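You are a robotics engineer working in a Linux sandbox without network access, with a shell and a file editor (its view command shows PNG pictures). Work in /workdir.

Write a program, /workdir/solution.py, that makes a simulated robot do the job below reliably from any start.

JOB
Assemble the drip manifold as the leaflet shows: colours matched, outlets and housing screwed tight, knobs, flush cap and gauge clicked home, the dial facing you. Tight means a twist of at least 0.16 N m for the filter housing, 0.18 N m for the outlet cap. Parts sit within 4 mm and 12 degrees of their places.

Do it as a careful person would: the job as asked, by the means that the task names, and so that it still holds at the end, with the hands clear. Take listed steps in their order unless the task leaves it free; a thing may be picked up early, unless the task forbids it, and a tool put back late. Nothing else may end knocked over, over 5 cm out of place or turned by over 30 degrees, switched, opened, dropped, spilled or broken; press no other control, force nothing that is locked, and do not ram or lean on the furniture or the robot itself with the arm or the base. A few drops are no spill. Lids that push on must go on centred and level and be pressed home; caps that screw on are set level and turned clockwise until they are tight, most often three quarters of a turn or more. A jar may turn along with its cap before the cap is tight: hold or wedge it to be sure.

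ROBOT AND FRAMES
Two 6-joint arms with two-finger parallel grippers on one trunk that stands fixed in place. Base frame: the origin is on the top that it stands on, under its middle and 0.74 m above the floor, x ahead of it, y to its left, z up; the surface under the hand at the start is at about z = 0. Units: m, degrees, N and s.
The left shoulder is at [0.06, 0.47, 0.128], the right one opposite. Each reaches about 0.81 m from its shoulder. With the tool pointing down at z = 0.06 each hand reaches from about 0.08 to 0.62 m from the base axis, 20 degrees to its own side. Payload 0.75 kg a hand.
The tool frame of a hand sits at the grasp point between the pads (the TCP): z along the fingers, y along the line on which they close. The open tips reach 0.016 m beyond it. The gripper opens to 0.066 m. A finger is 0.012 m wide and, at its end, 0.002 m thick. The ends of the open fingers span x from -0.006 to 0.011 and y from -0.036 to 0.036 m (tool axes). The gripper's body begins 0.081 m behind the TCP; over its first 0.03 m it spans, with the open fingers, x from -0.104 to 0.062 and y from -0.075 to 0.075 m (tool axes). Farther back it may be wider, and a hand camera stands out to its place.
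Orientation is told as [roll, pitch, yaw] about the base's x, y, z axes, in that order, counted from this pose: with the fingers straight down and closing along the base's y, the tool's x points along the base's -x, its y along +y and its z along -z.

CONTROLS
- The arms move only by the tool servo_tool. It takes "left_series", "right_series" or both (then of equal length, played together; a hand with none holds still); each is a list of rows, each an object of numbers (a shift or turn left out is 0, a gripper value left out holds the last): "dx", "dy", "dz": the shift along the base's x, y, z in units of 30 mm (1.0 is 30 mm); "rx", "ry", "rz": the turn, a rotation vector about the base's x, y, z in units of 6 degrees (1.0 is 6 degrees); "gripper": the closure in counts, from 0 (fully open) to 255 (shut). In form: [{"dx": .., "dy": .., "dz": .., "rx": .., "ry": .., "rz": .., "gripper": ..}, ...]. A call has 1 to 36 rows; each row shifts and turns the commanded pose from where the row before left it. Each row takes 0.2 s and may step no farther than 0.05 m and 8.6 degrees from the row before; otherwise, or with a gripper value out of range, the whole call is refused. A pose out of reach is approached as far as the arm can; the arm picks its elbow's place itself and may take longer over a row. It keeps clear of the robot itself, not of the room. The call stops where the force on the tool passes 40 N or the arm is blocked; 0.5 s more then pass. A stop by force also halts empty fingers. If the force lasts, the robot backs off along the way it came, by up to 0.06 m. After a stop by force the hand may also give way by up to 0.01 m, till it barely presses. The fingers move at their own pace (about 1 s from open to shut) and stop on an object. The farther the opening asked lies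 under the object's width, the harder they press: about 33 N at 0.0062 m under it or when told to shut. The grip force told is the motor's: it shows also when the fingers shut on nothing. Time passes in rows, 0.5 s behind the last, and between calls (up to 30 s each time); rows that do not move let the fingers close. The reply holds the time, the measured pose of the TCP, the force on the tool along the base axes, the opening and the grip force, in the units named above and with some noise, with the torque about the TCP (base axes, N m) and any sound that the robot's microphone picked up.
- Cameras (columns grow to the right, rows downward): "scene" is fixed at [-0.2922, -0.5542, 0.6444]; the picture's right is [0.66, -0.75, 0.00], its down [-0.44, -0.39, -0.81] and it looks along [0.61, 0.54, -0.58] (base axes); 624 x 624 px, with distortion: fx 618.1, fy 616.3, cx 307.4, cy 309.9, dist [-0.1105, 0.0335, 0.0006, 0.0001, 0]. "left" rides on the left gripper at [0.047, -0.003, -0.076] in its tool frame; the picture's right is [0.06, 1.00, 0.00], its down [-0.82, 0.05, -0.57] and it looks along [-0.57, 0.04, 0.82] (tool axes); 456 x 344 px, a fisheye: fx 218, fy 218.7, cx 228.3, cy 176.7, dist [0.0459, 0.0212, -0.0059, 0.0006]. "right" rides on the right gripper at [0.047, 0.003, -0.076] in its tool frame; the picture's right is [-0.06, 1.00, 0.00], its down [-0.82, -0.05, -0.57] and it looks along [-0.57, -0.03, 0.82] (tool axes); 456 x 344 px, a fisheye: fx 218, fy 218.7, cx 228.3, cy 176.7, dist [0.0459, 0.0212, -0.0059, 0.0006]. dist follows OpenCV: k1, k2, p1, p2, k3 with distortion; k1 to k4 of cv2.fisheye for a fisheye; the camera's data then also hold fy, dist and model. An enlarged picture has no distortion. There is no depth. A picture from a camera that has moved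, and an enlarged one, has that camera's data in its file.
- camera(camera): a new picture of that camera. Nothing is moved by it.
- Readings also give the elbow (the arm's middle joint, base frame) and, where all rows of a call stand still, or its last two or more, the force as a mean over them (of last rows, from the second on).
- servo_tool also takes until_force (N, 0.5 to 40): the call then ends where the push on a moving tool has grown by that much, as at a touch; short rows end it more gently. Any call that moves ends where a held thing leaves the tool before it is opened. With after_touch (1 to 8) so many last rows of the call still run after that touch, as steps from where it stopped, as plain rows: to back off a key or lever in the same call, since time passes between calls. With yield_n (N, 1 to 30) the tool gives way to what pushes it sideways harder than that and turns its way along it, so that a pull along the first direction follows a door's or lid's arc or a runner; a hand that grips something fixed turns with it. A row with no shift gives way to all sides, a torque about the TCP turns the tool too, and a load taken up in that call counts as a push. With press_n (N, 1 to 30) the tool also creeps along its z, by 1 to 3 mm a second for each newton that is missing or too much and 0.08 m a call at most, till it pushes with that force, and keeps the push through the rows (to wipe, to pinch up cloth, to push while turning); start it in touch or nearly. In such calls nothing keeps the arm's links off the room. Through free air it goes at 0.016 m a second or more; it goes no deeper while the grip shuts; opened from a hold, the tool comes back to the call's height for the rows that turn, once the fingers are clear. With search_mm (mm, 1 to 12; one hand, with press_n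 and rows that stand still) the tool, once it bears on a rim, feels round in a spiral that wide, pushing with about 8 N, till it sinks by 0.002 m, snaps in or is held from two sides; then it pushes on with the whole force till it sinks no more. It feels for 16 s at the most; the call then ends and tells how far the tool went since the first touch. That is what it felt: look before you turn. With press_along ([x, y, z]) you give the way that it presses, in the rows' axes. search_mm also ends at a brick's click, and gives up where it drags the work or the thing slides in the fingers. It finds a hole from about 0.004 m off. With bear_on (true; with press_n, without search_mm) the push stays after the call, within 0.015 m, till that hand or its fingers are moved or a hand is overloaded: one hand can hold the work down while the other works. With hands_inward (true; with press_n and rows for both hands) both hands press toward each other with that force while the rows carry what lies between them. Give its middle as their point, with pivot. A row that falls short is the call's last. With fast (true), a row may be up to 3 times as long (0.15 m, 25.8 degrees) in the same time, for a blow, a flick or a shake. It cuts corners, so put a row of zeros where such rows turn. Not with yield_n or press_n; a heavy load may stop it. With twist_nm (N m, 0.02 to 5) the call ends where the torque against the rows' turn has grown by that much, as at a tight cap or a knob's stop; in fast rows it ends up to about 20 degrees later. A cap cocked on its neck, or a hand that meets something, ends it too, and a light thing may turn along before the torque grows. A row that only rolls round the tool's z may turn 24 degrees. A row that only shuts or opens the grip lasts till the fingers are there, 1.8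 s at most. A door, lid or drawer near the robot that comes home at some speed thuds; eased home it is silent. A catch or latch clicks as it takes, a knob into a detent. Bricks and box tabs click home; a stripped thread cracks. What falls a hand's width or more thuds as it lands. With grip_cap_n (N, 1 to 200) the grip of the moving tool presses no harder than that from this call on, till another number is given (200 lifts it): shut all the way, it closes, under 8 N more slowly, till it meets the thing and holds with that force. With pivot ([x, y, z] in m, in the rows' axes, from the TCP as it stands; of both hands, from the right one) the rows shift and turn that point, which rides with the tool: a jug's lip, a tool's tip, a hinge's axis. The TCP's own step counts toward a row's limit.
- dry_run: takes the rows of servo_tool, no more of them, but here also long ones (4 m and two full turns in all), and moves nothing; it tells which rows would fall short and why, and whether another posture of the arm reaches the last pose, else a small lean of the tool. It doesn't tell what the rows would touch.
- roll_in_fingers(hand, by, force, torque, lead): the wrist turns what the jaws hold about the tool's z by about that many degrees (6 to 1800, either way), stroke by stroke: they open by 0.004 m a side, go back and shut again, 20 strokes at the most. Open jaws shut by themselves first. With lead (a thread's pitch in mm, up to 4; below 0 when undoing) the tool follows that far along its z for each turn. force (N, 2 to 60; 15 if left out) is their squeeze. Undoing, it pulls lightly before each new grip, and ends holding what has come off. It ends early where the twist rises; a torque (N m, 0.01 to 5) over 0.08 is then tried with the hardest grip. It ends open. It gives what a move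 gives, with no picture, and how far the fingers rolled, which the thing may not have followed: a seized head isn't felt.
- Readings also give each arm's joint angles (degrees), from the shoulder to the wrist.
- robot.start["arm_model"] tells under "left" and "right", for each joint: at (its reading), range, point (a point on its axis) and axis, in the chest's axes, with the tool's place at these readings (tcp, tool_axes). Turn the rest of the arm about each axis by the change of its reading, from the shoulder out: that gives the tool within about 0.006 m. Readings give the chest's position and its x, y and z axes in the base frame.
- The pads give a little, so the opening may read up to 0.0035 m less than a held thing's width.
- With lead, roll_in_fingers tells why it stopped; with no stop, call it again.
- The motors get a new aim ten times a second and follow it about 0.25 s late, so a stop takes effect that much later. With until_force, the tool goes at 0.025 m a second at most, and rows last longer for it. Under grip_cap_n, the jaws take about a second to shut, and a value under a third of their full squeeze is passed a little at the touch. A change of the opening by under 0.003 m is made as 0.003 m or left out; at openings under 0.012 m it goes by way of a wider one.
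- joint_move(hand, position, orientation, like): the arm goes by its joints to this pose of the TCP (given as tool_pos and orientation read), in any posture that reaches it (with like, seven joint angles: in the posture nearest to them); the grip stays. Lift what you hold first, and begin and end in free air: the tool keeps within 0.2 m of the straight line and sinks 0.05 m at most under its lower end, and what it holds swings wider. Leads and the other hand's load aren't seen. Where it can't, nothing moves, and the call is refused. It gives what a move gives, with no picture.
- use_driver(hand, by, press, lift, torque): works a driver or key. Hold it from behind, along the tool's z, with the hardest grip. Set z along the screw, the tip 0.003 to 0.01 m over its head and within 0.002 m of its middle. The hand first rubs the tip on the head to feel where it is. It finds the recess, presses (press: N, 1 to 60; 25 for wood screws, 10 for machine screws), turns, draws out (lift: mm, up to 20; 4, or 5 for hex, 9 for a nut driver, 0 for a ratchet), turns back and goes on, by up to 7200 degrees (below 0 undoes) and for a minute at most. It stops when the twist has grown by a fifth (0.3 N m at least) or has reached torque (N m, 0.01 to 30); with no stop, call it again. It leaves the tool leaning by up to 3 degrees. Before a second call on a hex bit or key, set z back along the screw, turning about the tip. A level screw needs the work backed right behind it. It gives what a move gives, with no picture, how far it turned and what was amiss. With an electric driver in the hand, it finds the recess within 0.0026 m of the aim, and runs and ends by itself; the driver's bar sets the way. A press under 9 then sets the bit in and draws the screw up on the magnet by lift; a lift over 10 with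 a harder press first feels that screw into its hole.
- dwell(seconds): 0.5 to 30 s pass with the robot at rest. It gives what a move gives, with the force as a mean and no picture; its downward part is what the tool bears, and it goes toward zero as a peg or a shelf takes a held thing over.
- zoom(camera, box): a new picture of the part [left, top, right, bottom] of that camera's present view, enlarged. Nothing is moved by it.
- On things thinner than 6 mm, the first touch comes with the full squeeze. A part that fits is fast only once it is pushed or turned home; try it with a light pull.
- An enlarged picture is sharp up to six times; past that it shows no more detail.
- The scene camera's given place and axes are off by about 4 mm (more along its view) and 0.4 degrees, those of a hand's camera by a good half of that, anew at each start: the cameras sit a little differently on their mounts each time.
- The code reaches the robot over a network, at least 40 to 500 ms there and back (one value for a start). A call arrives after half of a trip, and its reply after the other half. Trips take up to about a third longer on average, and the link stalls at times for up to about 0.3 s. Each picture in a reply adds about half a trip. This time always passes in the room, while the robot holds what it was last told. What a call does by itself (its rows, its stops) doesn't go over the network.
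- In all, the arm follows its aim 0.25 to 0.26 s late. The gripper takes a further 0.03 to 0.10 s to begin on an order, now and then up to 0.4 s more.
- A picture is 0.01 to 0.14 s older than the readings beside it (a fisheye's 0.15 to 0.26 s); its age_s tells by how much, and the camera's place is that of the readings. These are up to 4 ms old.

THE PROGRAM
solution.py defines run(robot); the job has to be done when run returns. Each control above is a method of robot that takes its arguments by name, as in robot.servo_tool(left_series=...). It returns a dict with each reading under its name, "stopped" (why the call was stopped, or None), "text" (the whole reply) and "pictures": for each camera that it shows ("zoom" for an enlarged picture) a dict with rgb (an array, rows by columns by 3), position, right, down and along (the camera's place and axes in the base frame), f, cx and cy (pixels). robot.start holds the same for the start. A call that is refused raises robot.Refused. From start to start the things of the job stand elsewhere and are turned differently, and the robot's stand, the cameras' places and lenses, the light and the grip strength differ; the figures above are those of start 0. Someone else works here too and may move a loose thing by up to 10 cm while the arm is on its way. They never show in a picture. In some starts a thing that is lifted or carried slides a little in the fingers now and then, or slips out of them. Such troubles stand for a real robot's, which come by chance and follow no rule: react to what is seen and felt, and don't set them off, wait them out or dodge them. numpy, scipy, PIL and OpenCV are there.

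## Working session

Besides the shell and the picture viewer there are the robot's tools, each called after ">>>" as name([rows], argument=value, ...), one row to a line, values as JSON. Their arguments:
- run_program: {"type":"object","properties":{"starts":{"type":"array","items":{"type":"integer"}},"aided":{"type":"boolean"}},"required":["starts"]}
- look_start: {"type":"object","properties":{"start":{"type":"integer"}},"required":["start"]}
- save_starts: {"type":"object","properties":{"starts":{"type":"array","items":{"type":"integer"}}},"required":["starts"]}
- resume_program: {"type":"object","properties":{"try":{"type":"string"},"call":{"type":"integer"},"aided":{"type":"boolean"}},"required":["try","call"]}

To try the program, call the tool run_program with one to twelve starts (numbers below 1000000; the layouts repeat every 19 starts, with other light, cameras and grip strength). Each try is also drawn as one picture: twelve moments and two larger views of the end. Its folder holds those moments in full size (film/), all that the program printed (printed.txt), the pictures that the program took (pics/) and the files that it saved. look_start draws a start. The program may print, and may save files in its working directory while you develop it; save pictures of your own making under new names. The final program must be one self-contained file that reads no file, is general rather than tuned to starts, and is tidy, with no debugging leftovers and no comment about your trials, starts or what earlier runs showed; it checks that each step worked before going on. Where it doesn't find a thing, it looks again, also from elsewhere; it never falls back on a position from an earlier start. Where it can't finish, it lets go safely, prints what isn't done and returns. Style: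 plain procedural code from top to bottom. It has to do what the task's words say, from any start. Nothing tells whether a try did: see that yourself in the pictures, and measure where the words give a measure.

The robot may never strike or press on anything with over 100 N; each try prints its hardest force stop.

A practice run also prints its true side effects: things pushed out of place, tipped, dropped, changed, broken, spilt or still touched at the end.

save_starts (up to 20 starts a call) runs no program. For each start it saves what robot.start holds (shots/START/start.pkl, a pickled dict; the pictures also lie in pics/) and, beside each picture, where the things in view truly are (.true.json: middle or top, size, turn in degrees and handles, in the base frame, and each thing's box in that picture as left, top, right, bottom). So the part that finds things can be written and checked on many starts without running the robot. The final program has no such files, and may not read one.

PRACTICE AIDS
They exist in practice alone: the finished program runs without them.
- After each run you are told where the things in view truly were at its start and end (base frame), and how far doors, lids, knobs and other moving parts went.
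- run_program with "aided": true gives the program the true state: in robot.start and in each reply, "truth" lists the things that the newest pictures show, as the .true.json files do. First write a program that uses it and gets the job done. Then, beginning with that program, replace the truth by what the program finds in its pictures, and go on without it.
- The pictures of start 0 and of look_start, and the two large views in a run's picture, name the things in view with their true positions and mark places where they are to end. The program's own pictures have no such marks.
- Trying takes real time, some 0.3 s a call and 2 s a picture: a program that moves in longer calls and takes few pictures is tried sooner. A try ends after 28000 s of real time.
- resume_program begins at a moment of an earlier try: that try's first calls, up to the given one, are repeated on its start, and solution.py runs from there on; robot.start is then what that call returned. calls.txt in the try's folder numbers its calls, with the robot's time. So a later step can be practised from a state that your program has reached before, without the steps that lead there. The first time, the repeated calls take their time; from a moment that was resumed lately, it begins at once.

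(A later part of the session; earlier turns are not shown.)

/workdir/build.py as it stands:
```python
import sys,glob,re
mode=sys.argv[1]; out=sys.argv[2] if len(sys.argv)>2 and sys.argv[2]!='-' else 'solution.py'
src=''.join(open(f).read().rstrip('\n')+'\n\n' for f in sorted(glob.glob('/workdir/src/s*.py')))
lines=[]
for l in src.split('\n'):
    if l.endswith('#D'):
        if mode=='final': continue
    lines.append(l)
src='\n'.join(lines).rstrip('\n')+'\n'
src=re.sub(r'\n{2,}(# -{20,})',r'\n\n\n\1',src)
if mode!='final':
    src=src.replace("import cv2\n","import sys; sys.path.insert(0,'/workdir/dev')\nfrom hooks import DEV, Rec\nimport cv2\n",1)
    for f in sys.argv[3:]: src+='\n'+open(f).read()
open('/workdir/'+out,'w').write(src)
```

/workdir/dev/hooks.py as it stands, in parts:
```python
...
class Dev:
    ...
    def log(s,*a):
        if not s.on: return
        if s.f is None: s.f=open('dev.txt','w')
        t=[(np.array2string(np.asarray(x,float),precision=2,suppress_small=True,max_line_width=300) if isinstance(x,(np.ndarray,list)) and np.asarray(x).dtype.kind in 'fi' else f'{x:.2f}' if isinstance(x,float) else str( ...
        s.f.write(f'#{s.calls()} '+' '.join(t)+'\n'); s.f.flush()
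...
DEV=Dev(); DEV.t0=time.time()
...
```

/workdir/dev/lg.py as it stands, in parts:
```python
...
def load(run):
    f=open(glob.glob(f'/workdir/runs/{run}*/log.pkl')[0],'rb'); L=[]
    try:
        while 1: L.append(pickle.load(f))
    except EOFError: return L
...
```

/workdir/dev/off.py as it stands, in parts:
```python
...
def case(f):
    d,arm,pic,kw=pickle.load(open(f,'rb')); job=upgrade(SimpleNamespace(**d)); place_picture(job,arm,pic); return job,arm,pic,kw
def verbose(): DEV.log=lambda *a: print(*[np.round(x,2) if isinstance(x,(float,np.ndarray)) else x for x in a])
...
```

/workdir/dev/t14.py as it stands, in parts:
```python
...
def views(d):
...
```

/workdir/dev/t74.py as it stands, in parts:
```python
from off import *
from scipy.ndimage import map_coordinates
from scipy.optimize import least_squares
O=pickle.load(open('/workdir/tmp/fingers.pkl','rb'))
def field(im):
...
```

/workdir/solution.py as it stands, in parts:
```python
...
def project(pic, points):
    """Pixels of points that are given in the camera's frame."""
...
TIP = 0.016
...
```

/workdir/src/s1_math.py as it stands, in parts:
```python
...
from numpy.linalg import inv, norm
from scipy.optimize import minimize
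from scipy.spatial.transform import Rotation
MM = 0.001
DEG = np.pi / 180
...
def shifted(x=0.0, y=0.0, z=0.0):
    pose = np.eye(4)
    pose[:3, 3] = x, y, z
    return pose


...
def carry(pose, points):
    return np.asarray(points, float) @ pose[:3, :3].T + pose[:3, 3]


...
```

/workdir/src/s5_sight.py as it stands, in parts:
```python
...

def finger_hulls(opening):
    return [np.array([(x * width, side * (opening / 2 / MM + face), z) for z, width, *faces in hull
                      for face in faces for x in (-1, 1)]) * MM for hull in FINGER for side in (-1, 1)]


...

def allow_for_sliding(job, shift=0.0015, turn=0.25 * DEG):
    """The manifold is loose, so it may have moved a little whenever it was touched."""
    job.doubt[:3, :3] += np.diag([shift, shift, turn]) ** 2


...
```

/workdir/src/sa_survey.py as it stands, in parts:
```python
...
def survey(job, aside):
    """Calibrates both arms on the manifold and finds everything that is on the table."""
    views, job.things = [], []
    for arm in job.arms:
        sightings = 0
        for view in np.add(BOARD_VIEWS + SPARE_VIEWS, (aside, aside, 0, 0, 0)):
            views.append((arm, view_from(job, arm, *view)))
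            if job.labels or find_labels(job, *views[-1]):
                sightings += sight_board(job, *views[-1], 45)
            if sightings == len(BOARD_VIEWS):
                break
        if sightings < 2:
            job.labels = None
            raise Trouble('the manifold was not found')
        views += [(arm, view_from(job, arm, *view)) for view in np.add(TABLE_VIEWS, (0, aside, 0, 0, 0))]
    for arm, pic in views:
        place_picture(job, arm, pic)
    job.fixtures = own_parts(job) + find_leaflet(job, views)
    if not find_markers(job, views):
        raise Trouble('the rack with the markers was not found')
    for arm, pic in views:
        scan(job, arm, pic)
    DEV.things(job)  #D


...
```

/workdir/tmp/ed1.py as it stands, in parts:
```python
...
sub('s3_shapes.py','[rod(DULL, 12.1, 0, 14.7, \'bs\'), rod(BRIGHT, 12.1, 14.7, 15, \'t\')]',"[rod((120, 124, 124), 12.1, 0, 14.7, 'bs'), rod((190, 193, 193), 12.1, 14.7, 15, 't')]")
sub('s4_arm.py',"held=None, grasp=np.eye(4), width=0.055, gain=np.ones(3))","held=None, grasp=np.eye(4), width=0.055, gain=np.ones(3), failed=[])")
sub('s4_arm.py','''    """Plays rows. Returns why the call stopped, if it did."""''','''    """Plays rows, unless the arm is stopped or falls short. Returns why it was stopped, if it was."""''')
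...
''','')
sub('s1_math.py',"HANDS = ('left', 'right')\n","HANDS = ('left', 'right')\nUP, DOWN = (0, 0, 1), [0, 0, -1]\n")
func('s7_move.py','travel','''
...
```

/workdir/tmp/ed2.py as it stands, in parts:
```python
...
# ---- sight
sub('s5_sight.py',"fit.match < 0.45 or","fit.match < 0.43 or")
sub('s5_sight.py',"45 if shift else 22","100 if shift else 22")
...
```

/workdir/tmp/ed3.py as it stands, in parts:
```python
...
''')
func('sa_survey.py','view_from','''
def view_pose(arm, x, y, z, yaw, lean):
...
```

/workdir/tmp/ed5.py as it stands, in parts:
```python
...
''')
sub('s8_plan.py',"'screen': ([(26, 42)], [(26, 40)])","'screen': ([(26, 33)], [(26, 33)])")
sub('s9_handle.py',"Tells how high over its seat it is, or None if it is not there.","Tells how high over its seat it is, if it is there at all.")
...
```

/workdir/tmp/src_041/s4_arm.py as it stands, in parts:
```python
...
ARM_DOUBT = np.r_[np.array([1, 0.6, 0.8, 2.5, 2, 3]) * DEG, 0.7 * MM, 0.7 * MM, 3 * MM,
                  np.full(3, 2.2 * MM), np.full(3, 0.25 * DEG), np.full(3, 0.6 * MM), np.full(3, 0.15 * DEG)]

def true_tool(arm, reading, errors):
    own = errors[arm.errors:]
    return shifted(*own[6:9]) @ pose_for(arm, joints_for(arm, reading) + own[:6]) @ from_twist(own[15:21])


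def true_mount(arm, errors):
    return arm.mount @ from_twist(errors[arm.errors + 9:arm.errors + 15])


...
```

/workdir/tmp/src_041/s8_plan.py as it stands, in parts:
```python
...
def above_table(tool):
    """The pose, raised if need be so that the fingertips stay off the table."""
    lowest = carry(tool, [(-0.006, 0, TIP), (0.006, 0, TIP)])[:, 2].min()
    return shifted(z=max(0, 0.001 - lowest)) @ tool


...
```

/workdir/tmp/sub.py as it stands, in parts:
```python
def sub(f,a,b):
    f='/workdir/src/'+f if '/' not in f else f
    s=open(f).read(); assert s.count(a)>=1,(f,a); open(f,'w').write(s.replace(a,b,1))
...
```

```bash
cd /workdir && sed -n 1,34p src/s1_math.py && python - <<'E'
import sys; sys.path.insert(0,'/workdir/tmp')
from sub import *
sub('s5_sight.py',"""

def finger_hulls(""","""
FINGER_EDGE = [(14, 45, -10), (9, 33, 16), (-1.3, 33, 16), (-7.6, 34, -10)]      # its outline when it is wide open


def finger_hulls(""")
sub('s5_sight.py',"""def allow_for_sliding(""",'''def sight_fingers(job, arm, pics):
    """Corrects the filter by the open fingers, which are all that stays the same in the pictures of several views."""
    def misses(shift):
        pixels = project(arm.lens, carry(inv(true_mount(arm, job.errors) @ shifted(*shift * MM)), edge))
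        return map_coordinates(inside, 4 * pixels.T[::-1] + 1.5, order=1, mode='nearest') / 4

    green = np.median([pic['rgb'][..., 1] for pic in pics], axis=0)
    level = (np.percentile(green[110:260, 110:350], 15) + np.median(green[110:260, 190:270])) / 2
    dark = (cv2.resize(green, None, fx=4, fy=4) < level).astype(np.uint8)
    inside = cv2.distanceTransform(dark, cv2.DIST_L2, 5) - cv2.distanceTransform(1 - dark, cv2.DIST_L2, 5)
    edge = np.vstack([np.linspace(*ends, 8)[1:-1] * (1, side, 1) * MM
                      for ends in zip(FINGER_EDGE, FINGER_EDGE[1:]) for side in (-1, 1)])
    fit, own = least_squares(misses, np.zeros(3), loss='soft_l1', f_scale=0.5), slice(arm.errors + 9, arm.errors + 12)
    DEV.log('fingers', arm.hand, job.errors[own] / MM, fit.x, np.median(abs(fit.fun)))  #D
    if np.median(abs(fit.fun)) < 0.8:
        gain = job.doubt[:, own] @ inv(job.doubt[own, own] + np.eye(3) * (0.4 * MM) ** 2)
        job.errors, job.doubt = job.errors + gain @ fit.x * MM, job.doubt - gain @ job.doubt[own]


def allow_for_sliding(''')
sub('sa_survey.py',"""(0, aside, 0, 0, 0))]
""","""(0, aside, 0, 0, 0))]
        sight_fingers(job, arm, [pic for seer, pic in views if seer is arm])
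""")
sub('s8_plan.py',"[(-0.006, 0, TIP), (0.006, 0, TIP)]","[(-0.006, 0, TIP), (0.01, 0, TIP)]")
sub('s1_math.py',"from scipy.optimize import minimize","from scipy.ndimage import map_coordinates\nfrom scipy.optimize import least_squares, minimize")
sub('s4_arm.py',"np.full(3, 2.2 * MM), np.full(3, 0.25 * DEG), np.full(3, 0.6 * MM), np.full(3, 0.15 * DEG)]","2 * MM, 2 * MM, 3 * MM, np.full(3, 0.25 * DEG), np.full(3, 0.6 * MM), np.full(3, 0.15 * DEG)]")
E
python build.py dev solution.py exp/common.py && cat > dev/t75.py <<'E'
from off import *
O=pickle.load(open('/workdir/tmp/fingers.pkl','rb')); V,S=pickle.load(open('/workdir/tmp/fingers_fit.pkl','rb'))
R=[];M=[]
DEV.log=lambda *a: M.append(a[-1])
for o,s in zip(O,S):
    job=SimpleNamespace(errors=np.zeros(45),doubt=np.diag(np.r_[1,1,1,ARM_DOUBT,ARM_DOUBT]**2)); arm=SimpleNamespace(errors=3,mount=o['mount'],lens=o['lens'],hand=o['hand'])
    if 0: job.errors[3:24]=o['e0']
    sight_fingers(job,arm,[{'rgb':o['im']}]); R.append(job.errors[12:15]/MM-s)
R=np.array(R); print(R.mean(0),R.std(0),abs(R-R.mean(0)).max(0),np.percentile(M,[50,90,100]))
# whole update on start 91
job,arm,pic,kw=case('/workdir/runs/042_start91/cases/0064_look_knob.pkl'); verbose()
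arm=job.arms[0]; o=[o for o in O if o['run']=='042_start91'][0]
t=true_tool(arm,pic['reading'],job.errors); c=t@true_mount(arm,job.errors); e=job.errors.copy()
sight_fingers(job,arm,[{'rgb':o['im']}])
t2=true_tool(arm,pic['reading'],job.errors); c2=t2@true_mount(arm,job.errors)
print('tool',t[:3,3]/MM,t2[:3,3]/MM,'cam',c[:3,3]/MM,c2[:3,3]/MM,'board',(job.errors-e)[:3]/(MM,MM,DEG))
E
python dev/t75.py; awk 'length>120' solution.py | grep -v "#D" | head
```

```text
"""Assembles the drip manifold as its leaflet shows.

Every thing is described by a few rods and boxes. Their edges are matched with the hand cameras' pictures. That tells
where the parts lie, how they sit in the fingers and, from the manifold, where the hands truly are.
Poses are 4x4 matrices in metres, in the base frame. Shapes are given in millimetres.
"""
from collections import namedtuple
from itertools import product

import cv2
import numpy as np
from numpy.linalg import inv, norm
from scipy.optimize import minimize
from scipy.spatial.transform import Rotation

MM = 0.001
DEG = np.pi / 180
HANDS = ('left', 'right')
UP, DOWN = (0, 0, 1), [0, 0, -1]


class Trouble(Exception):
    """A step did not work."""


class Record:
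    """Named values."""

    def __init__(self, **values):
        vars(self).update(values)


# ---------------------------------------------------------------- poses

[-0.01  0.69  0.5 ] [0.09 0.07 0.08] [0.23 0.22 0.28] [0.21 0.33 0.47]
fingers left [-1.34  1.05 -5.39] [-0.93  3.4  -3.74] 0.15125251
tool [188.92 197.86  21.53] [190.12 196.25  17.67] cam [139.93 206.86  99.84] [141.61 204.58 100.7 ] board [ 1.09 -0.84 -0.11]
    job=Record(**pickle.load(open(glob.glob(f'/workdir/runs/{run:03d}_start{dev_start()}/cp/{call}.pkl')[0],'rb'))); job.robot=Rec(robot,call); return job
    for k,v in dict(aim=None,failures=0,rack_spot=next((t.pose[:3,3] for t in job.things if t.kind=='rack'),np.zeros(3))).items(): vars(job).setdefault(k,v)
        if t.kind=='marker' and t.base and t.base.__dict__.get('kind')=='rack': t.pose=min(RACK_SLOTS,key=lambda x:abs(x[0,3]-t.pose[0,3]))@LEANS[0]
```

```bash
cd /workdir && python build.py dev solution.py exp/common.py && rm -rf tmp/src_043 && cp -r src tmp/src_043 && df -h . | tail -1
```

```text
/dev/vda        252G   18G   64G  22% /
```

>>> run_program(starts=[92,93,94,95,96,97,98,99,100,101,102,110])

```text
start 92: the program ran to its end; ended at 1589 s after 868 calls; force stops 0; side effects: none; picture: runs/043_start92/film.png
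truly, at the start (base frame, m): drip manifold middle [0.434, -0.014, 0.039], turned -90.0 degrees; filter screen middle [0.2, 0.152, 0.029], turned -56.0 degrees; flow insert middle [0.377, 0.377, 0.013], turned -104.0 degrees; line marker middle [0.321, -0.38, 0.056], turned -78.0 degrees; flow insert middle [0.243, 0.044, 0.013], turned 91.0 degrees; line marker middle [0.411, -0.36, 0.056], turned -78.0 degrees; flow insert middle [0.267, -0.116, 0.013], turned 160.0 degrees; line marker middle [0.276, -0.39, 0.056], turned -78.0 degrees; flow insert middle [0.145, 0.035, 0.013], turned 130.0 degrees; line marker middle [0.366, -0.37, 0.056], turned -78.0 degrees; filter housing middle [0.189, 0.373, 0.025], turned 57.0 degrees; flush cap middle [0.388, 0.3, 0.008], turned 109.0 degrees; pressure gauge middle [0.317, 0.408, 0.01], turned 10.0 degrees; outlet cap middle [0.219, -0.033, 0.021], turned 18.0 degrees; valve knob middle [0.37, -0.297, 0.008], turned 134.0 degrees; outlet cap middle [0.138, 0.183, 0.021], turned -154.0 degrees
truly, at the end (base frame, m): drip manifold middle [0.437, -0.014, 0.039], turned -90.0 degrees; filter screen middle [0.448, 0.132, 0.087], turned 2.0 degrees; line marker middle [0.491, 0.007, 0.068], turned -90.0 degrees; line marker middle [0.491, -0.057, 0.068], turned -90.0 degrees; line marker middle [0.492, -0.121, 0.068], turned -90.0 degrees; line marker middle [0.49, -0.184, 0.068], turned -91.0 degrees; filter housing middle [0.449, 0.132, 0.097], turned 10.0 degrees; flush cap middle [0.449, 0.132, 0.129], turned 138.0 degrees; pressure gauge middle [0.449, 0.068, 0.092], turned -90.0 degrees; outlet cap middle [0.448, -0.056, 0.089], turned -71.0 degrees; valve knob middle [0.403, -0.12, 0.054], turned 48.0 degrees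; outlet cap middle [0.448, 0.008, 0.089], turned -144.0 degrees; valve knob middle [0.403, 0.008, 0.054], turned 136.0 degrees; outlet cap middle [0.448, -0.12, 0.089], turned 120.0 degrees; valve knob middle [0.402, -0.184, 0.054], turned 172.0 degrees; outlet cap middle [0.447, -0.184, 0.089], turned -164.0 degrees
The manifold is assembled.

start 93: the program ran to its end; ended at 1663 s after 873 calls; force stops 0; side effects: none; picture: runs/043_start93/film.png
truly, at the start (base frame, m): drip manifold middle [0.434, -0.002, 0.039], turned -90.0 degrees; filter screen middle [0.283, 0.048, 0.029], turned 173.0 degrees; flow insert middle [0.169, -0.101, 0.013], turned -105.0 degrees; line marker middle [0.369, -0.385, 0.056], turned -58.0 degrees; flow insert middle [0.294, 0.115, 0.013], turned -131.0 degrees; line marker middle [0.447, -0.337, 0.056], turned -58.0 degrees; flow insert middle [0.276, -0.133, 0.013], turned -94.0 degrees; line marker middle [0.33, -0.409, 0.056], turned -58.0 degrees; flow insert middle [0.23, 0.122, 0.013], turned -18.0 degrees; line marker middle [0.408, -0.361, 0.056], turned -58.0 degrees; filter housing middle [0.585, 0.28, 0.025], turned 94.0 degrees; flush cap middle [0.133, 0.153, 0.008], turned 37.0 degrees; pressure gauge middle [0.332, 0.353, 0.01], turned 39.0 degrees; outlet cap middle [0.336, 0.272, 0.021], turned 110.0 degrees; valve knob middle [0.15, -0.244, 0.008], turned 8.0 degrees; outlet cap middle [0.206, 0.066, 0.021], turned -161.0 degrees
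truly, at the end (base frame, m): drip manifold middle [0.43, -0.003, 0.039], turned -91.0 degrees; filter screen middle [0.442, 0.144, 0.087], turned -129.0 degrees; line marker middle [0.482, 0.019, 0.068], turned -91.0 degrees; line marker middle [0.482, -0.045, 0.068], turned -91.0 degrees; line marker middle [0.482, -0.11, 0.068], turned -91.0 degrees; line marker middle [0.482, -0.173, 0.068], turned -90.0 degrees; filter housing middle [0.443, 0.143, 0.097], turned 74.0 degrees; flush cap middle [0.443, 0.143, 0.129], turned 110.0 degrees; pressure gauge middle [0.442, 0.079, 0.092], turned -91.0 degrees; outlet cap middle [0.441, 0.019, 0.089], turned 155.0 degrees; valve knob middle [0.395, -0.044, 0.054], turned -70.0 degrees; outlet cap middle [0.439, -0.173, 0.089], turned 134.0 degrees; valve knob middle [0.396, 0.02, 0.054], turned -72.0 degrees; outlet cap middle [0.44, -0.109, 0.089], turned -26.0 degrees; valve knob middle [0.394, -0.172, 0.054], turned -133.0 degrees; outlet cap middle [0.44, -0.045, 0.089], turned -95.0 degrees
The manifold is assembled.

start 94: the program ran to its end; ended at 2331 s after 1001 calls; force stops 0; side effects: none; picture: runs/043_start94/film.png
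truly, at the start (base frame, m): drip manifold middle [0.431, 0.048, 0.039], turned -88.0 degrees; filter screen middle [0.164, 0.278, 0.029], turned 91.0 degrees; flow insert middle [0.217, -0.208, 0.013], turned 138.0 degrees; line marker middle [0.381, -0.311, 0.056], turned -93.0 degrees; flow insert middle [0.204, -0.064, 0.013], turned 171.0 degrees; line marker middle [0.473, -0.316, 0.056], turned -93.0 degrees; flow insert middle [0.164, 0.227, 0.013], turned -26.0 degrees; line marker middle [0.335, -0.309, 0.056], turned -93.0 degrees; flow insert middle [0.167, -0.167, 0.013], turned 70.0 degrees; line marker middle [0.427, -0.314, 0.056], turned -93.0 degrees; filter housing middle [0.39, 0.462, 0.025], turned -75.0 degrees; flush cap middle [0.304, 0.319, 0.008], turned -22.0 degrees; pressure gauge middle [0.144, -0.004, 0.01], turned -105.0 degrees; outlet cap middle [0.283, -0.014, 0.021], turned -117.0 degrees; valve knob middle [0.155, -0.079, 0.008], turned 172.0 degrees; outlet cap middle [0.224, 0.13, 0.021], turned 104.0 degrees
truly, at the end (base frame, m): drip manifold middle [0.426, 0.048, 0.039], turned -89.0 degrees; filter screen middle [0.435, 0.194, 0.087], turned 151.0 degrees; line marker middle [0.481, 0.071, 0.068], turned -89.0 degrees; line marker middle [0.48, 0.006, 0.068], turned -89.0 degrees; line marker middle [0.48, -0.058, 0.068], turned -89.0 degrees; line marker middle [0.479, -0.122, 0.068], turned -89.0 degrees; filter housing middle [0.435, 0.194, 0.097], turned -44.0 degrees; flush cap middle [0.435, 0.194, 0.129], turned 9.0 degrees; pressure gauge middle [0.436, 0.13, 0.093], turned -88.0 degrees; outlet cap middle [0.438, -0.058, 0.089], turned 170.0 degrees; valve knob middle [0.391, 0.07, 0.054], turned -73.0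 degrees; outlet cap middle [0.436, 0.07, 0.089], turned 148.0 degrees; valve knob middle [0.393, -0.122, 0.054], turned -107.0 degrees; outlet cap middle [0.437, 0.006, 0.089], turned -89.0 degrees; valve knob middle [0.392, 0.006, 0.054], turned 80.0 degrees; outlet cap middle [0.438, -0.122, 0.089], turned -110.0 degrees
what was taken for the knob does not look like it; trying again
the marker cannot be brought over its place; trying again
The manifold is assembled.

start 95: the program ran to its end; ended at 1604 s after 876 calls; force stops 0; side effects: none; picture: runs/043_start95/film.png
truly, at the start (base frame, m): drip manifold middle [0.393, -0.001, 0.039], turned -90.0 degrees; filter screen middle [0.238, 0.164, 0.029], turned 63.0 degrees; flow insert middle [0.109, -0.04, 0.013], turned -79.0 degrees; line marker middle [0.321, -0.298, 0.056], turned -89.0 degrees; flow insert middle [0.256, 0.053, 0.013], turned 61.0 degrees; line marker middle [0.413, -0.297, 0.056], turned -89.0 degrees; flow insert middle [0.17, -0.149, 0.013], turned 24.0 degrees; line marker middle [0.275, -0.299, 0.056], turned -89.0 degrees; flow insert middle [0.155, 0.226, 0.013], turned -161.0 degrees; line marker middle [0.367, -0.298, 0.056], turned -89.0 degrees; filter housing middle [0.459, 0.347, 0.025], turned -21.0 degrees; flush cap middle [0.087, 0.297, 0.008], turned -177.0 degrees; pressure gauge middle [0.264, 0.279, 0.01], turned -160.0 degrees; outlet cap middle [0.267, 0.444, 0.021], turned -105.0 degrees; valve knob middle [0.214, 0.109, 0.008], turned -3.0 degrees; outlet cap middle [0.357, 0.376, 0.021], turned -61.0 degrees
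truly, at the end (base frame, m): drip manifold middle [0.39, 0.003, 0.039], turned -92.0 degrees; filter screen middle [0.407, 0.149, 0.087], turned 120.0 degrees; line marker middle [0.445, 0.023, 0.068], turned -92.0 degrees; line marker middle [0.442, -0.041, 0.068], turned -92.0 degrees; line marker middle [0.442, -0.105, 0.068], turned -92.0 degrees; line marker middle [0.436, -0.169, 0.068], turned -92.0 degrees; filter housing middle [0.407, 0.149, 0.097], turned 34.0 degrees; flush cap middle [0.407, 0.149, 0.129], turned -60.0 degrees; pressure gauge middle [0.405, 0.085, 0.092], turned -93.0 degrees; outlet cap middle [0.402, 0.025, 0.089], turned -109.0 degrees; valve knob middle [0.357, 0.027, 0.054], turned 70.0 degrees; outlet cap middle [0.394, -0.167, 0.089], turned 144.0 degrees; valve knob middle [0.352, -0.101, 0.054], turned 124.0 degrees; outlet cap middle [0.397, -0.103, 0.089], turned -129.0 degrees; valve knob middle [0.355, -0.037, 0.054], turned 85.0 degrees; outlet cap middle [0.399, -0.039, 0.089], turned -57.0 degrees
what was taken for the gauge does not look like it; trying again
what was taken for the gauge does not look like it; trying again
The manifold is assembled.

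start 96: the program ran to its end; ended at 1653 s after 886 calls; force stops 1, the hardest at 40 N; side effects: none; picture: runs/043_start96/film.png
truly, at the start (base frame, m): drip manifold middle [0.409, -0.049, 0.039], turned -93.0 degrees; filter screen middle [0.19, 0.264, 0.029], turned 37.0 degrees; flow insert middle [0.41, 0.24, 0.013], turned -82.0 degrees; line marker middle [0.395, -0.377, 0.056], turned -104.0 degrees; flow insert middle [0.499, 0.397, 0.013], turned -148.0 degrees; line marker middle [0.484, -0.399, 0.056], turned -104.0 degrees; flow insert middle [0.171, 0.059, 0.013], turned 87.0 degrees; line marker middle [0.351, -0.365, 0.056], turned -104.0 degrees; flow insert middle [0.263, 0.103, 0.013], turned 46.0 degrees; line marker middle [0.44, -0.388, 0.056], turned -104.0 degrees; filter housing middle [0.318, 0.359, 0.025], turned -170.0 degrees; flush cap middle [0.564, 0.234, 0.008], turned 78.0 degrees; pressure gauge middle [0.538, 0.303, 0.01], turned -56.0 degrees; outlet cap middle [0.153, 0.16, 0.021], turned -104.0 degrees; valve knob middle [0.259, -0.151, 0.008], turned -165.0 degrees; outlet cap middle [0.28, 0.045, 0.021], turned 65.0 degrees
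truly, at the end (base frame, m): drip manifold middle [0.411, -0.049, 0.039], turned -94.0 degrees; filter screen middle [0.433, 0.096, 0.087], turned 94.0 degrees; line marker middle [0.465, -0.031, 0.068], turned -94.0 degrees; line marker middle [0.461, -0.095, 0.068], turned -94.0 degrees; line marker middle [0.457, -0.159, 0.068], turned -94.0 degrees; line marker middle [0.452, -0.223, 0.068], turned -94.0 degrees; filter housing middle [0.433, 0.096, 0.097], turned 26.0 degrees; flush cap middle [0.433, 0.096, 0.129], turned 102.0 degrees; pressure gauge middle [0.428, 0.032, 0.092], turned -94.0 degrees; outlet cap middle [0.41, -0.219, 0.089], turned 156.0 degrees; valve knob middle [0.379, -0.025, 0.054], turned 131.0 degrees; outlet cap middle [0.414, -0.156, 0.089], turned -20.0 degrees; valve knob middle [0.365, -0.216, 0.054], turned -129.0 degrees; outlet cap middle [0.419, -0.092, 0.089], turned -13.0 degrees; valve knob middle [0.369, -0.152, 0.054], turned 94.0 degrees; outlet cap middle [0.424, -0.028, 0.089], turned -86.0 degrees
what was taken for the knob does not look like it; trying again
the right hand met something: stopped in row 5 (right hand): the held thing left the tool; the commanded pose is now the measured one; trying again
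The manifold is assembled.

start 97: the program ran to its end; ended at 1611 s after 861 calls; force stops 0; side effects: none; picture: runs/043_start97/film.png
truly, at the start (base frame, m): drip manifold middle [0.434, -0.014, 0.039], turned -90.0 degrees; filter screen middle [0.308, -0.065, 0.029], turned -157.0 degrees; flow insert middle [0.287, -0.129, 0.013], turned -168.0 degrees; line marker middle [0.361, -0.35, 0.056], turned -96.0 degrees; flow insert middle [0.324, 0.037, 0.013], turned 118.0 degrees; line marker middle [0.452, -0.36, 0.056], turned -96.0 degrees; flow insert middle [0.128, -0.27, 0.013], turned 140.0 degrees; line marker middle [0.315, -0.345, 0.056], turned -96.0 degrees; flow insert middle [0.205, 0.251, 0.013], turned 134.0 degrees; line marker middle [0.407, -0.355, 0.056], turned -96.0 degrees; filter housing middle [0.509, 0.29, 0.025], turned 113.0 degrees; flush cap middle [0.105, 0.323, 0.008], turned -23.0 degrees; pressure gauge middle [0.217, 0.107, 0.01], turned 139.0 degrees; outlet cap middle [0.248, 0.358, 0.021], turned 163.0 degrees; valve knob middle [0.413, -0.479, 0.008], turned 91.0 degrees; outlet cap middle [0.124, 0.194, 0.021], turned -140.0 degrees
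truly, at the end (base frame, m): drip manifold middle [0.442, -0.01, 0.039], turned -91.0 degrees; filter screen middle [0.455, 0.136, 0.087], turned -98.0 degrees; line marker middle [0.496, 0.011, 0.068], turned -91.0 degrees; line marker middle [0.495, -0.053, 0.068], turned -91.0 degrees; line marker middle [0.495, -0.117, 0.068], turned -91.0 degrees; line marker middle [0.493, -0.181, 0.068], turned -91.0 degrees; filter housing middle [0.455, 0.136, 0.097], turned 74.0 degrees; flush cap middle [0.455, 0.136, 0.129], turned 52.0 degrees; pressure gauge middle [0.455, 0.072, 0.093], turned -89.0 degrees; outlet cap middle [0.454, 0.012, 0.089], turned -76.0 degrees; valve knob middle [0.407, -0.116, 0.054], turned 94.0 degrees; outlet cap middle [0.451, -0.18, 0.089], turned 113.0 degrees; valve knob middle [0.408, -0.052, 0.054], turned -102.0 degrees; outlet cap middle [0.453, -0.052, 0.089], turned 134.0 degrees; valve knob middle [0.406, -0.18, 0.054], turned 55.0 degrees; outlet cap middle [0.452, -0.116, 0.089], turned 4.0 degrees
The manifold is assembled.

start 98: the program ran to its end; ended at 1582 s after 875 calls; force stops 0; side effects: none; picture: runs/043_start98/film.png
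truly, at the start (base frame, m): drip manifold middle [0.416, 0.012, 0.039], turned -91.0 degrees; filter screen middle [0.196, 0.237, 0.029], turned 50.0 degrees; flow insert middle [0.301, -0.093, 0.013], turned -123.0 degrees; line marker middle [0.289, -0.354, 0.056], turned -86.0 degrees; flow insert middle [0.363, 0.294, 0.013], turned -71.0 degrees; line marker middle [0.381, -0.347, 0.056], turned -86.0 degrees; flow insert middle [0.306, -0.03, 0.013], turned -68.0 degrees; line marker middle [0.243, -0.357, 0.056], turned -86.0 degrees; flow insert middle [0.239, -0.251, 0.013], turned 1.0 degrees; line marker middle [0.335, -0.351, 0.056], turned -86.0 degrees; filter housing middle [0.443, 0.295, 0.025], turned -140.0 degrees; flush cap middle [0.535, 0.312, 0.008], turned 105.0 degrees; pressure gauge middle [0.182, -0.175, 0.01], turned 156.0 degrees; outlet cap middle [0.089, 0.3, 0.021], turned -8.0 degrees; valve knob middle [0.193, -0.077, 0.008], turned 14.0 degrees; outlet cap middle [0.282, 0.298, 0.021], turned -127.0 degrees
truly, at the end (base frame, m): drip manifold middle [0.411, 0.012, 0.039], turned -93.0 degrees; filter screen middle [0.43, 0.157, 0.087], turned 106.0 degrees; line marker middle [0.464, 0.031, 0.068], turned -93.0 degrees; line marker middle [0.461, -0.033, 0.068], turned -94.0 degrees; line marker middle [0.458, -0.097, 0.068], turned -93.0 degrees; line marker middle [0.454, -0.161, 0.068], turned -93.0 degrees; filter housing middle [0.43, 0.157, 0.097], turned 90.0 degrees; flush cap middle [0.43, 0.157, 0.129], turned 119.0 degrees; pressure gauge middle [0.426, 0.093, 0.092], turned -93.0 degrees; outlet cap middle [0.423, 0.033, 0.089], turned -153.0 degrees; valve knob middle [0.374, -0.028, 0.054], turned -60.0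 degrees; outlet cap middle [0.413, -0.158, 0.089], turned 10.0 degrees; valve knob middle [0.371, -0.092, 0.054], turned 74.0 degrees; outlet cap middle [0.419, -0.031, 0.089], turned -73.0 degrees; valve knob middle [0.378, 0.036, 0.054], turned 99.0 degrees; outlet cap middle [0.416, -0.095, 0.089], turned 44.0 degrees
The manifold is assembled.

start 99: the program ran to its end; ended at 1691 s after 925 calls; force stops 0; side effects: none; picture: runs/043_start99/film.png
truly, at the start (base frame, m): drip manifold middle [0.434, -0.014, 0.039], turned -90.0 degrees; filter screen middle [0.472, 0.343, 0.029], turned 84.0 degrees; flow insert middle [0.362, 0.244, 0.013], turned 173.0 degrees; line marker middle [0.369, -0.366, 0.056], turned -103.0 degrees; flow insert middle [0.238, -0.027, 0.013], turned -17.0 degrees; line marker middle [0.458, -0.386, 0.056], turned -103.0 degrees; flow insert middle [0.321, -0.23, 0.013], turned 59.0 degrees; line marker middle [0.324, -0.356, 0.056], turned -103.0 degrees; flow insert middle [0.074, 0.057, 0.013], turned -135.0 degrees; line marker middle [0.413, -0.376, 0.056], turned -103.0 degrees; filter housing middle [0.359, 0.35, 0.025], turned -20.0 degrees; flush cap middle [0.499, 0.249, 0.008], turned -115.0 degrees; pressure gauge middle [0.192, 0.283, 0.01], turned 55.0 degrees; outlet cap middle [0.298, 0.07, 0.021], turned -132.0 degrees; valve knob middle [0.286, -0.002, 0.008], turned 25.0 degrees; outlet cap middle [0.234, 0.034, 0.021], turned -86.0 degrees
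truly, at the end (base frame, m): drip manifold middle [0.441, -0.022, 0.039], turned -93.0 degrees; filter screen middle [0.459, 0.124, 0.087], turned 98.0 degrees; line marker middle [0.498, -0.003, 0.068], turned -93.0 degrees; line marker middle [0.492, -0.067, 0.068], turned -93.0 degrees; line marker middle [0.492, -0.131, 0.068], turned -93.0 degrees; line marker middle [0.485, -0.194, 0.068], turned -93.0 degrees; filter housing middle [0.459, 0.124, 0.097], turned 31.0 degrees; flush cap middle [0.459, 0.124, 0.129], turned -135.0 degrees; pressure gauge middle [0.456, 0.06, 0.092], turned -93.0 degrees; outlet cap middle [0.453, 0.0, 0.089], turned -96.0 degrees; valve knob middle [0.408, 0.002, 0.054], turned 40.0 degrees; outlet cap middle [0.444, -0.192, 0.089], turned 179.0 degrees; valve knob middle [0.405, -0.062, 0.054], turned 146.0 degrees; outlet cap middle [0.447, -0.128, 0.089], turned -119.0 degrees; valve knob middle [0.402, -0.126, 0.054], turned -163.0 degrees; outlet cap middle [0.45, -0.064, 0.089], turned -100.0 degrees
The manifold is assembled.

start 100: the program ran to its end; ended at 1792 s after 850 calls; force stops 0; side effects: none; picture: runs/043_start100/film.png
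truly, at the start (base frame, m): drip manifold middle [0.42, 0.056, 0.039], turned -90.0 degrees; filter screen middle [0.28, 0.417, 0.029], turned -112.0 degrees; flow insert middle [0.163, 0.155, 0.013], turned 13.0 degrees; line marker middle [0.398, -0.309, 0.056], turned -111.0 degrees; flow insert middle [0.501, 0.329, 0.013], turned 45.0 degrees; line marker middle [0.483, -0.342, 0.056], turned -111.0 degrees; flow insert middle [0.229, -0.098, 0.013], turned -66.0 degrees; line marker middle [0.355, -0.293, 0.056], turned -111.0 degrees; flow insert middle [0.143, -0.111, 0.013], turned 54.0 degrees; line marker middle [0.44, -0.326, 0.056], turned -111.0 degrees; filter housing middle [0.158, 0.245, 0.025], turned 65.0 degrees; flush cap middle [0.296, 0.026, 0.008], turned 126.0 degrees; pressure gauge middle [0.231, 0.285, 0.01], turned -79.0 degrees; outlet cap middle [0.355, 0.345, 0.021], turned 131.0 degrees; valve knob middle [0.23, -0.014, 0.008], turned 74.0 degrees; outlet cap middle [0.066, 0.309, 0.021], turned -115.0 degrees
truly, at the end (base frame, m): drip manifold middle [0.419, 0.056, 0.039], turned -91.0 degrees; filter screen middle [0.433, 0.202, 0.087], turned -100.0 degrees; line marker middle [0.473, 0.077, 0.068], turned -91.0 degrees; line marker middle [0.47, 0.014, 0.068], turned -91.0 degrees; line marker middle [0.47, -0.051, 0.068], turned -91.0 degrees; line marker middle [0.468, -0.114, 0.068], turned -91.0 degrees; filter housing middle [0.432, 0.202, 0.097], turned 26.0 degrees; flush cap middle [0.432, 0.202, 0.129], turned -174.0 degrees; pressure gauge middle [0.431, 0.138, 0.092], turned -92.0 degrees; outlet cap middle [0.429, 0.014, 0.089], turned 141.0 degrees; valve knob middle [0.382, -0.113, 0.054], turned 1.0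 degrees; outlet cap middle [0.43, 0.078, 0.089], turned -47.0 degrees; valve knob middle [0.383, -0.049, 0.054], turned 12.0 degrees; outlet cap middle [0.427, -0.114, 0.089], turned -76.0 degrees; valve knob middle [0.385, 0.079, 0.054], turned -86.0 degrees; outlet cap middle [0.428, -0.05, 0.089], turned 47.0 degrees
the cap is not where it was; trying again
the marker is not home; trying again
The manifold is assembled.

start 101: the program ran to its end; ended at 1994 s after 918 calls; force stops 0; side effects: none; picture: runs/043_start101/film.png
truly, at the start (base frame, m): drip manifold middle [0.384, 0.036, 0.039], turned -90.0 degrees; filter screen middle [0.39, 0.42, 0.029], turned -110.0 degrees; flow insert middle [0.202, -0.141, 0.013], turned 159.0 degrees; line marker middle [0.385, -0.297, 0.056], turned -89.0 degrees; flow insert middle [0.15, 0.213, 0.013], turned 105.0 degrees; line marker middle [0.477, -0.295, 0.056], turned -89.0 degrees; flow insert middle [0.196, 0.108, 0.013], turned 169.0 degrees; line marker middle [0.339, -0.298, 0.056], turned -89.0 degrees; flow insert middle [0.229, 0.318, 0.013], turned -103.0 degrees; line marker middle [0.431, -0.296, 0.056], turned -89.0 degrees; filter housing middle [0.219, 0.419, 0.025], turned -102.0 degrees; flush cap middle [0.274, 0.117, 0.008], turned -87.0 degrees; pressure gauge middle [0.122, 0.306, 0.01], turned 143.0 degrees; outlet cap middle [0.067, 0.219, 0.021], turned 160.0 degrees; valve knob middle [0.256, -0.147, 0.008], turned -158.0 degrees; outlet cap middle [0.264, 0.044, 0.021], turned -109.0 degrees
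truly, at the end (base frame, m): drip manifold middle [0.383, 0.035, 0.039], turned -92.0 degrees; filter screen middle [0.397, 0.181, 0.087], turned -22.0 degrees; line marker middle [0.437, 0.055, 0.068], turned -93.0 degrees; line marker middle [0.436, -0.009, 0.068], turned -92.0 degrees; line marker middle [0.434, -0.073, 0.068], turned -92.0 degrees; line marker middle [0.432, -0.136, 0.068], turned -92.0 degrees; filter housing middle [0.398, 0.181, 0.097], turned -13.0 degrees; flush cap middle [0.398, 0.181, 0.129], turned -46.0 degrees; pressure gauge middle [0.396, 0.117, 0.092], turned -92.0 degrees; outlet cap middle [0.395, 0.057, 0.089], turned -134.0 degrees; valve knob middle [0.345, -0.134, 0.054], turned 157.0 degrees; outlet cap middle [0.39, -0.135, 0.089], turned -170.0 degrees; valve knob middle [0.348, -0.006, 0.054], turned 107.0 degrees; outlet cap middle [0.391, -0.071, 0.089], turned 117.0 degrees; valve knob middle [0.35, 0.058, 0.054], turned -61.0 degrees; outlet cap middle [0.393, -0.007, 0.089], turned -119.0 degrees
the marker would not go in; trying again
the marker is not where it was; trying again
The manifold is assembled.

start 102: the program ran to its end; ended at 1790 s after 926 calls; force stops 1, the hardest at 40 N; side effects: none; picture: runs/043_start102/film.png
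truly, at the start (base frame, m): drip manifold middle [0.434, -0.014, 0.039], turned -90.0 degrees; filter screen middle [0.433, 0.259, 0.029], turned 43.0 degrees; flow insert middle [0.189, -0.095, 0.013], turned -48.0 degrees; line marker middle [0.434, -0.386, 0.056], turned -101.0 degrees; flow insert middle [0.104, 0.31, 0.013], turned 169.0 degrees; line marker middle [0.524, -0.404, 0.056], turned -101.0 degrees; flow insert middle [0.402, -0.305, 0.013], turned -126.0 degrees; line marker middle [0.389, -0.378, 0.056], turned -101.0 degrees; flow insert middle [0.153, 0.027, 0.013], turned 80.0 degrees; line marker middle [0.479, -0.395, 0.056], turned -101.0 degrees; filter housing middle [0.248, 0.334, 0.025], turned -75.0 degrees; flush cap middle [0.449, 0.447, 0.008], turned 74.0 degrees; pressure gauge middle [0.259, 0.108, 0.01], turned -169.0 degrees; outlet cap middle [0.117, 0.131, 0.021], turned -99.0 degrees; valve knob middle [0.501, -0.297, 0.008], turned -11.0 degrees; outlet cap middle [0.118, -0.122, 0.021], turned -155.0 degrees
truly, at the end (base frame, m): drip manifold middle [0.43, -0.015, 0.039], turned -92.0 degrees; filter screen middle [0.445, 0.131, 0.087], turned 71.0 degrees; line marker middle [0.483, 0.005, 0.068], turned -92.0 degrees; line marker middle [0.484, -0.059, 0.068], turned -92.0 degrees; line marker middle [0.483, -0.123, 0.068], turned -92.0 degrees; line marker middle [0.477, -0.187, 0.068], turned -92.0 degrees; filter housing middle [0.445, 0.13, 0.097], turned -29.0 degrees; flush cap middle [0.445, 0.13, 0.129], turned 73.0 degrees; pressure gauge middle [0.443, 0.066, 0.092], turned -92.0 degrees; outlet cap middle [0.442, 0.006, 0.089], turned -46.0 degrees; valve knob middle [0.391, -0.184, 0.054], turned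 -43.0 degrees; outlet cap middle [0.438, -0.122, 0.089], turned 108.0 degrees; valve knob middle [0.393, -0.12, 0.054], turned 131.0 degrees; outlet cap middle [0.44, -0.058, 0.089], turned 125.0 degrees; valve knob middle [0.397, 0.008, 0.054], turned 75.0 degrees; outlet cap middle [0.436, -0.186, 0.089], turned -29.0 degrees
what was taken for the insert does not look like it; trying again
the right hand met something: stopped in row 4 (right hand): the held thing left the tool; the commanded pose is now the measured one; trying again
The manifold is assembled.

start 110: the program ran to its end; ended at 1794 s after 893 calls; force stops 1, the hardest at 41 N; side effects: none; picture: runs/043_start110/film.png
truly, at the start (base frame, m): drip manifold middle [0.434, 0.036, 0.039], turned -90.0 degrees; filter screen middle [0.28, 0.126, 0.029], turned -175.0 degrees; flow insert middle [0.214, 0.098, 0.013], turned 170.0 degrees; line marker middle [0.401, -0.333, 0.056], turned -87.0 degrees; flow insert middle [0.242, 0.327, 0.013], turned 161.0 degrees; line marker middle [0.493, -0.328, 0.056], turned -87.0 degrees; flow insert middle [0.359, -0.246, 0.013], turned -166.0 degrees; line marker middle [0.356, -0.335, 0.056], turned -87.0 degrees; flow insert middle [0.317, 0.178, 0.013], turned 125.0 degrees; line marker middle [0.447, -0.33, 0.056], turned -87.0 degrees; filter housing middle [0.506, 0.318, 0.025], turned 41.0 degrees; flush cap middle [0.188, 0.274, 0.008], turned 12.0 degrees; pressure gauge middle [0.413, 0.428, 0.01], turned -68.0 degrees; outlet cap middle [0.302, 0.332, 0.021], turned -80.0 degrees; valve knob middle [0.193, 0.196, 0.008], turned -32.0 degrees; outlet cap middle [0.249, -0.07, 0.021], turned -172.0 degrees
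truly, at the end (base frame, m): drip manifold middle [0.431, 0.037, 0.039], turned -91.0 degrees; filter screen middle [0.445, 0.182, 0.087], turned -115.0 degrees; line marker middle [0.485, 0.058, 0.068], turned -91.0 degrees; line marker middle [0.483, -0.006, 0.068], turned -91.0 degrees; line marker middle [0.482, -0.07, 0.068], turned -91.0 degrees; line marker middle [0.48, -0.134, 0.068], turned -91.0 degrees; filter housing middle [0.445, 0.183, 0.097], turned 58.0 degrees; flush cap middle [0.445, 0.183, 0.129], turned 72.0 degrees; pressure gauge middle [0.443, 0.119, 0.092], turned -92.0 degrees; outlet cap middle [0.442, 0.059, 0.089], turned -67.0 degrees; valve knob middle [0.397, 0.06, 0.054], turned -16.0 degrees; outlet cap middle [0.441, -0.005, 0.089], turned 101.0 degrees; valve knob middle [0.394, -0.132, 0.054], turned -14.0 degrees; outlet cap middle [0.44, -0.069, 0.089], turned 165.0 degrees; valve knob middle [0.396, -0.004, 0.054], turned 143.0 degrees; outlet cap middle [0.439, -0.133, 0.089], turned -81.0 degrees
what was taken for the insert does not look like it; trying again
The manifold is assembled.
```

```bash
cd /workdir; grep -h "fingers " runs/043_start*/dev.txt | grep -v "did not\|left the" | awk '{printf "%s;", $0} END {print ""}' | sed 's/fingers//g; s/  */ /g' | cut -c1-1800; grep -h "pressed" runs/043_start*/dev.txt | awk '{print $3, ($4=="t"?"-":$4)}' | sort | uniq -c | tr '\n' ';'; for s in 96 102; do echo; n=$(grep -n "held thing left" runs/043_start$s/dev.txt | head -1 | cut -d: -f1); sed -n "$((n-14)),$((n+14))p" runs/043_start$s/dev.txt | grep -v "things\|board " | cut -c1-170; done
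```

```text
#27 left [-1.8 2.11 1.42] [-1.03 0.89 -0.47] 0.18339792;#54 right [-0.21 -1.6 -2.89] [-0.21 1.2 -0.08] 0.21328816;#27 left [-0.63 0.48 -1.97] [-0.5 0.86 -0. ] 0.15926924;#54 right [ 2.3 0.29 -4.64] [ 0.45 0.83 -1.23] 0.25517184;#27 left [ 1.68 -1.06 -4.39] [-0.5 0.52 -1.01] 0.134457;#54 right [1.43 1.02 0.23] [-0.43 1.2 -0.85] 0.131612;#27 left [ 0.87 -0.67 -0.41] [-0.18 0.57 -0.38] 0.33577627;#54 right [-0.26 -0.09 -0.27] [ 0.17 -0.3 0.56] 0.26863328;#27 left [0.23 0.79 0.14] [ 0.28 0.63 -1.06] 0.17953737;#54 right [-0.58 0.62 0.17] [ 0.05 -0.24 -0.29] 0.1622921;#27 left [ 1.31 -0.45 2.55] [-0.6 -0.11 1.19] 0.30155212;#54 right [-0.16 -0.46 -1.58] [ 0.02 0.72 -1.47] 0.22179689;#27 left [ 1.5 -0.37 -3.71] [-0.47 1.08 -1.27] 0.18986958;#54 right [ 1.77 -0.35 1. ] [-0.08 -0.44 1.23] 0.3352145;#27 left [ 0.75 -1.07 -4.51] [ 0.2 0.18 -1.35] 0.1604527;#54 right [1.57 0.74 1.23] [-0.39 -0.95 1.11] 0.12277027;#27 left [-0.67 -0.7 -1.17] [ 0.13 -0.05 0.25] 0.20920424;#54 right [ 2.03 -1.39 -4.86] [-0.33 -0.86 -1. ] 0.26579708;#27 left [ 1.31 -0.05 -1.54] [ 0.37 -0.19 -0.69] 0.26217267;#54 right [ 0.16 -0.45 -1.23] [-1.32 0.12 -0.69] 0.20748664;#27 left [ 0.83 -1.1 -3.07] [-1.11 1.06 -1.45] 0.2250343;#54 right [-0.29 0.74 2.93] [-0.15 0.24 0.91] 0.1777482;#27 left [ 0.34 -1.61 -0.27] [-0.7 -0.32 -0.32] 0.4094516;#54 right [ 1.76 1.51 -3. ] [-0.78 1.36 -0.53] 0.18825613;
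     48 12 -;      7 20 -;     65 20 snap;      1 26 -;      6 26 snap;      1 30 snap;
#342 sunk [ 1.43 -0.21  5.6 ] t 585.90 F [ 4.9  4.8 10.7] T [0.1  0.22 0.04] open 34.20 31.70
#342 strokes -100.00 0.00
#343 stroke 0.00 total 0.00 [ 1.49 -0.21  5.61]  t 587.10 F [ 6.42  8.03 11.04] T [-0.19  0.05 -0.03] open 34.20 32.50
#347 regrip [ 0.66 -1.71 -3.17] [ 1.53  0.74 -0.01]
#348 shut t 593.70 F [-8.1  -9.05  1.43] T [-0.34  0.32 -0.02] open 35.00 32.10
#349 stroke 99.78 total 99.78 [-0.79 -0.32  5.69]  t 597.20 F [-16.79 -24.19  -7.32] T [ 0.64 -0.26  0.1 ] open 35.00 32.00
#353 regrip [-0.09 -1.28 -3.71] [ 1.68  1.61 -0.02]
#354 shut t 603.80 F [-14.15 -16.02  -1.57] T [ 0.33 -0.33 -0.06] open 34.40 32.40
#355 stroke 99.79 total 199.57 [-0.8  -0.06  4.75]  t 607.80 F [-21.52 -30.39  -1.49] T [ 0.88 -0.23  0.14] open 34.40 31.90
#357    reply: stopped in row 1 (right hand): the force on the tool passed its limit at 40 N (the readings are from after the stop); the commanded pose is now the measure
#359 regrip [1.58 1.18 5.72] [ 2.16  5.08 -0.11]
#360    reply: stopped in row 5 (right hand): the held thing left the tool; the commanded pose is now the measured one | heard None []
#360 TROUBLE the right hand met something: stopped in row 5 (right hand): the held thing left the tool; the commanded pose is now the measured one
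#360 CHECKPOINT trouble t 740 cpu 45
#362 TAKE None cap right [ 0.42 -0.03  0.07] cost 8.58 tilts 15.00 15.00 room 9.45 t 617.00
#365 miss [  1.95  -0.55 -57.91] [ 0.37 -0.26 -0.5 ]
#367 miss [ 0.99 -0.39 -3.32] [0.   0.19 0.41]
#369 miss [-0.35  0.71  1.96] [ 0.27 -0.1  -0.22]
#370 shut t 629.00 F [3.42 4.14 6.1 ] T [-0.27  0.34 -0.05] open 33.90 31.90
#370 strokes -90.00 40.00
#371 stroke 39.88 total 239.46 [ 2.58 -0.08  4.64]  t 631.00 F [ -9.35 -16.85  -5.76] T [ 0.39 -0.09  0.17] open 33.90 32.30

#413 scribbled [-0.8  -0.13  8.51] t 722.20 F [-0.4 -0.5  3.9] T [ 0.07 -0.16  0.02] open 34.80 32.90
#414 dip [-0.46 -0.02  8.03] aim 5.51 t 723.50 F [ -9.5 -12.4  -0.2] T [ 0.36 -0.3   0.04] open 34.80 33.20
#415 dip [-0.31  0.12  7.72] aim -0.49 t 724.70 F [-2.  -4.   6.5] T [-0.28  0.01  0.02] open 34.80 33.00
#415 sunk [-0.31  0.12  7.72] t 724.70 F [-2.  -4.   6.5] T [-0.28  0.01  0.02] open 34.80 33.00
#415 strokes -110.00 10.00
#416 stroke 10.15 total 10.15 [ 1.02 -0.36  4.72]  t 726.10 F [-17.55 -21.72  -5.5 ] T [ 0.41 -0.25  0.04] open 34.60 32.10
#420 regrip [-0.83 -0.32 -3.64] [ 0.54  2.18 -0.02]
#421 shut t 733.50 F [-12.1  -11.28  -1.08] T [ 0.21 -0.21 -0.1 ] open 35.10 32.80
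#422 stroke 119.96 total 130.11 [0.82 0.5  5.6 ]  t 738.40 F [-20.22 -23.68  -1.37] T [ 0.87 -0.23  0.1 ] open 34.80 33.20
#424    reply: stopped in row 1 (right hand): the force on the tool passed its limit at 40 N (the readings are from after the stop); the commanded pose is now the measure
#426 regrip [-2.39  7.38 22.84] [ 1.59  5.55 -0.14]
#427 regrip [-0.89 -0.48 -4.14] [-0.77  0.14  0.17]
#428    reply: stopped in row 4 (right hand): the held thing left the tool; the commanded pose is now the measured one | heard None []
#428 TROUBLE the right hand met something: stopped in row 4 (right hand): the held thing left the tool; the commanded pose is now the measured one
#428 CHECKPOINT trouble t 879 cpu 44
#430 TAKE None cap right [ 0.44 -0.06  0.07] cost 7.53 tilts 7.50 7.50 room 9.45 t 751.00
#433 miss [  1.16   0.61 -53.47] [ 0.4  -0.47 -0.03]
#435 miss [ 1.04  1.29 -6.25] [-0.28  0.3  -0.12]
#437 miss [-0.28  0.53  2.69] [ 0.28 -0.29  0.33]
#438 shut t 763.70 F [-1.38 -2.6   3.33] T [0.29 0.22 0.07] open 34.10 33.00
#438 strokes -80.00 50.00
#439 stroke 49.72 total 179.83 [0.17 0.75 5.15]  t 766.10 F [-18.   -21.58  -5.86] T [ 0.31 -0.13  0.08] open 34.10 33.30
```

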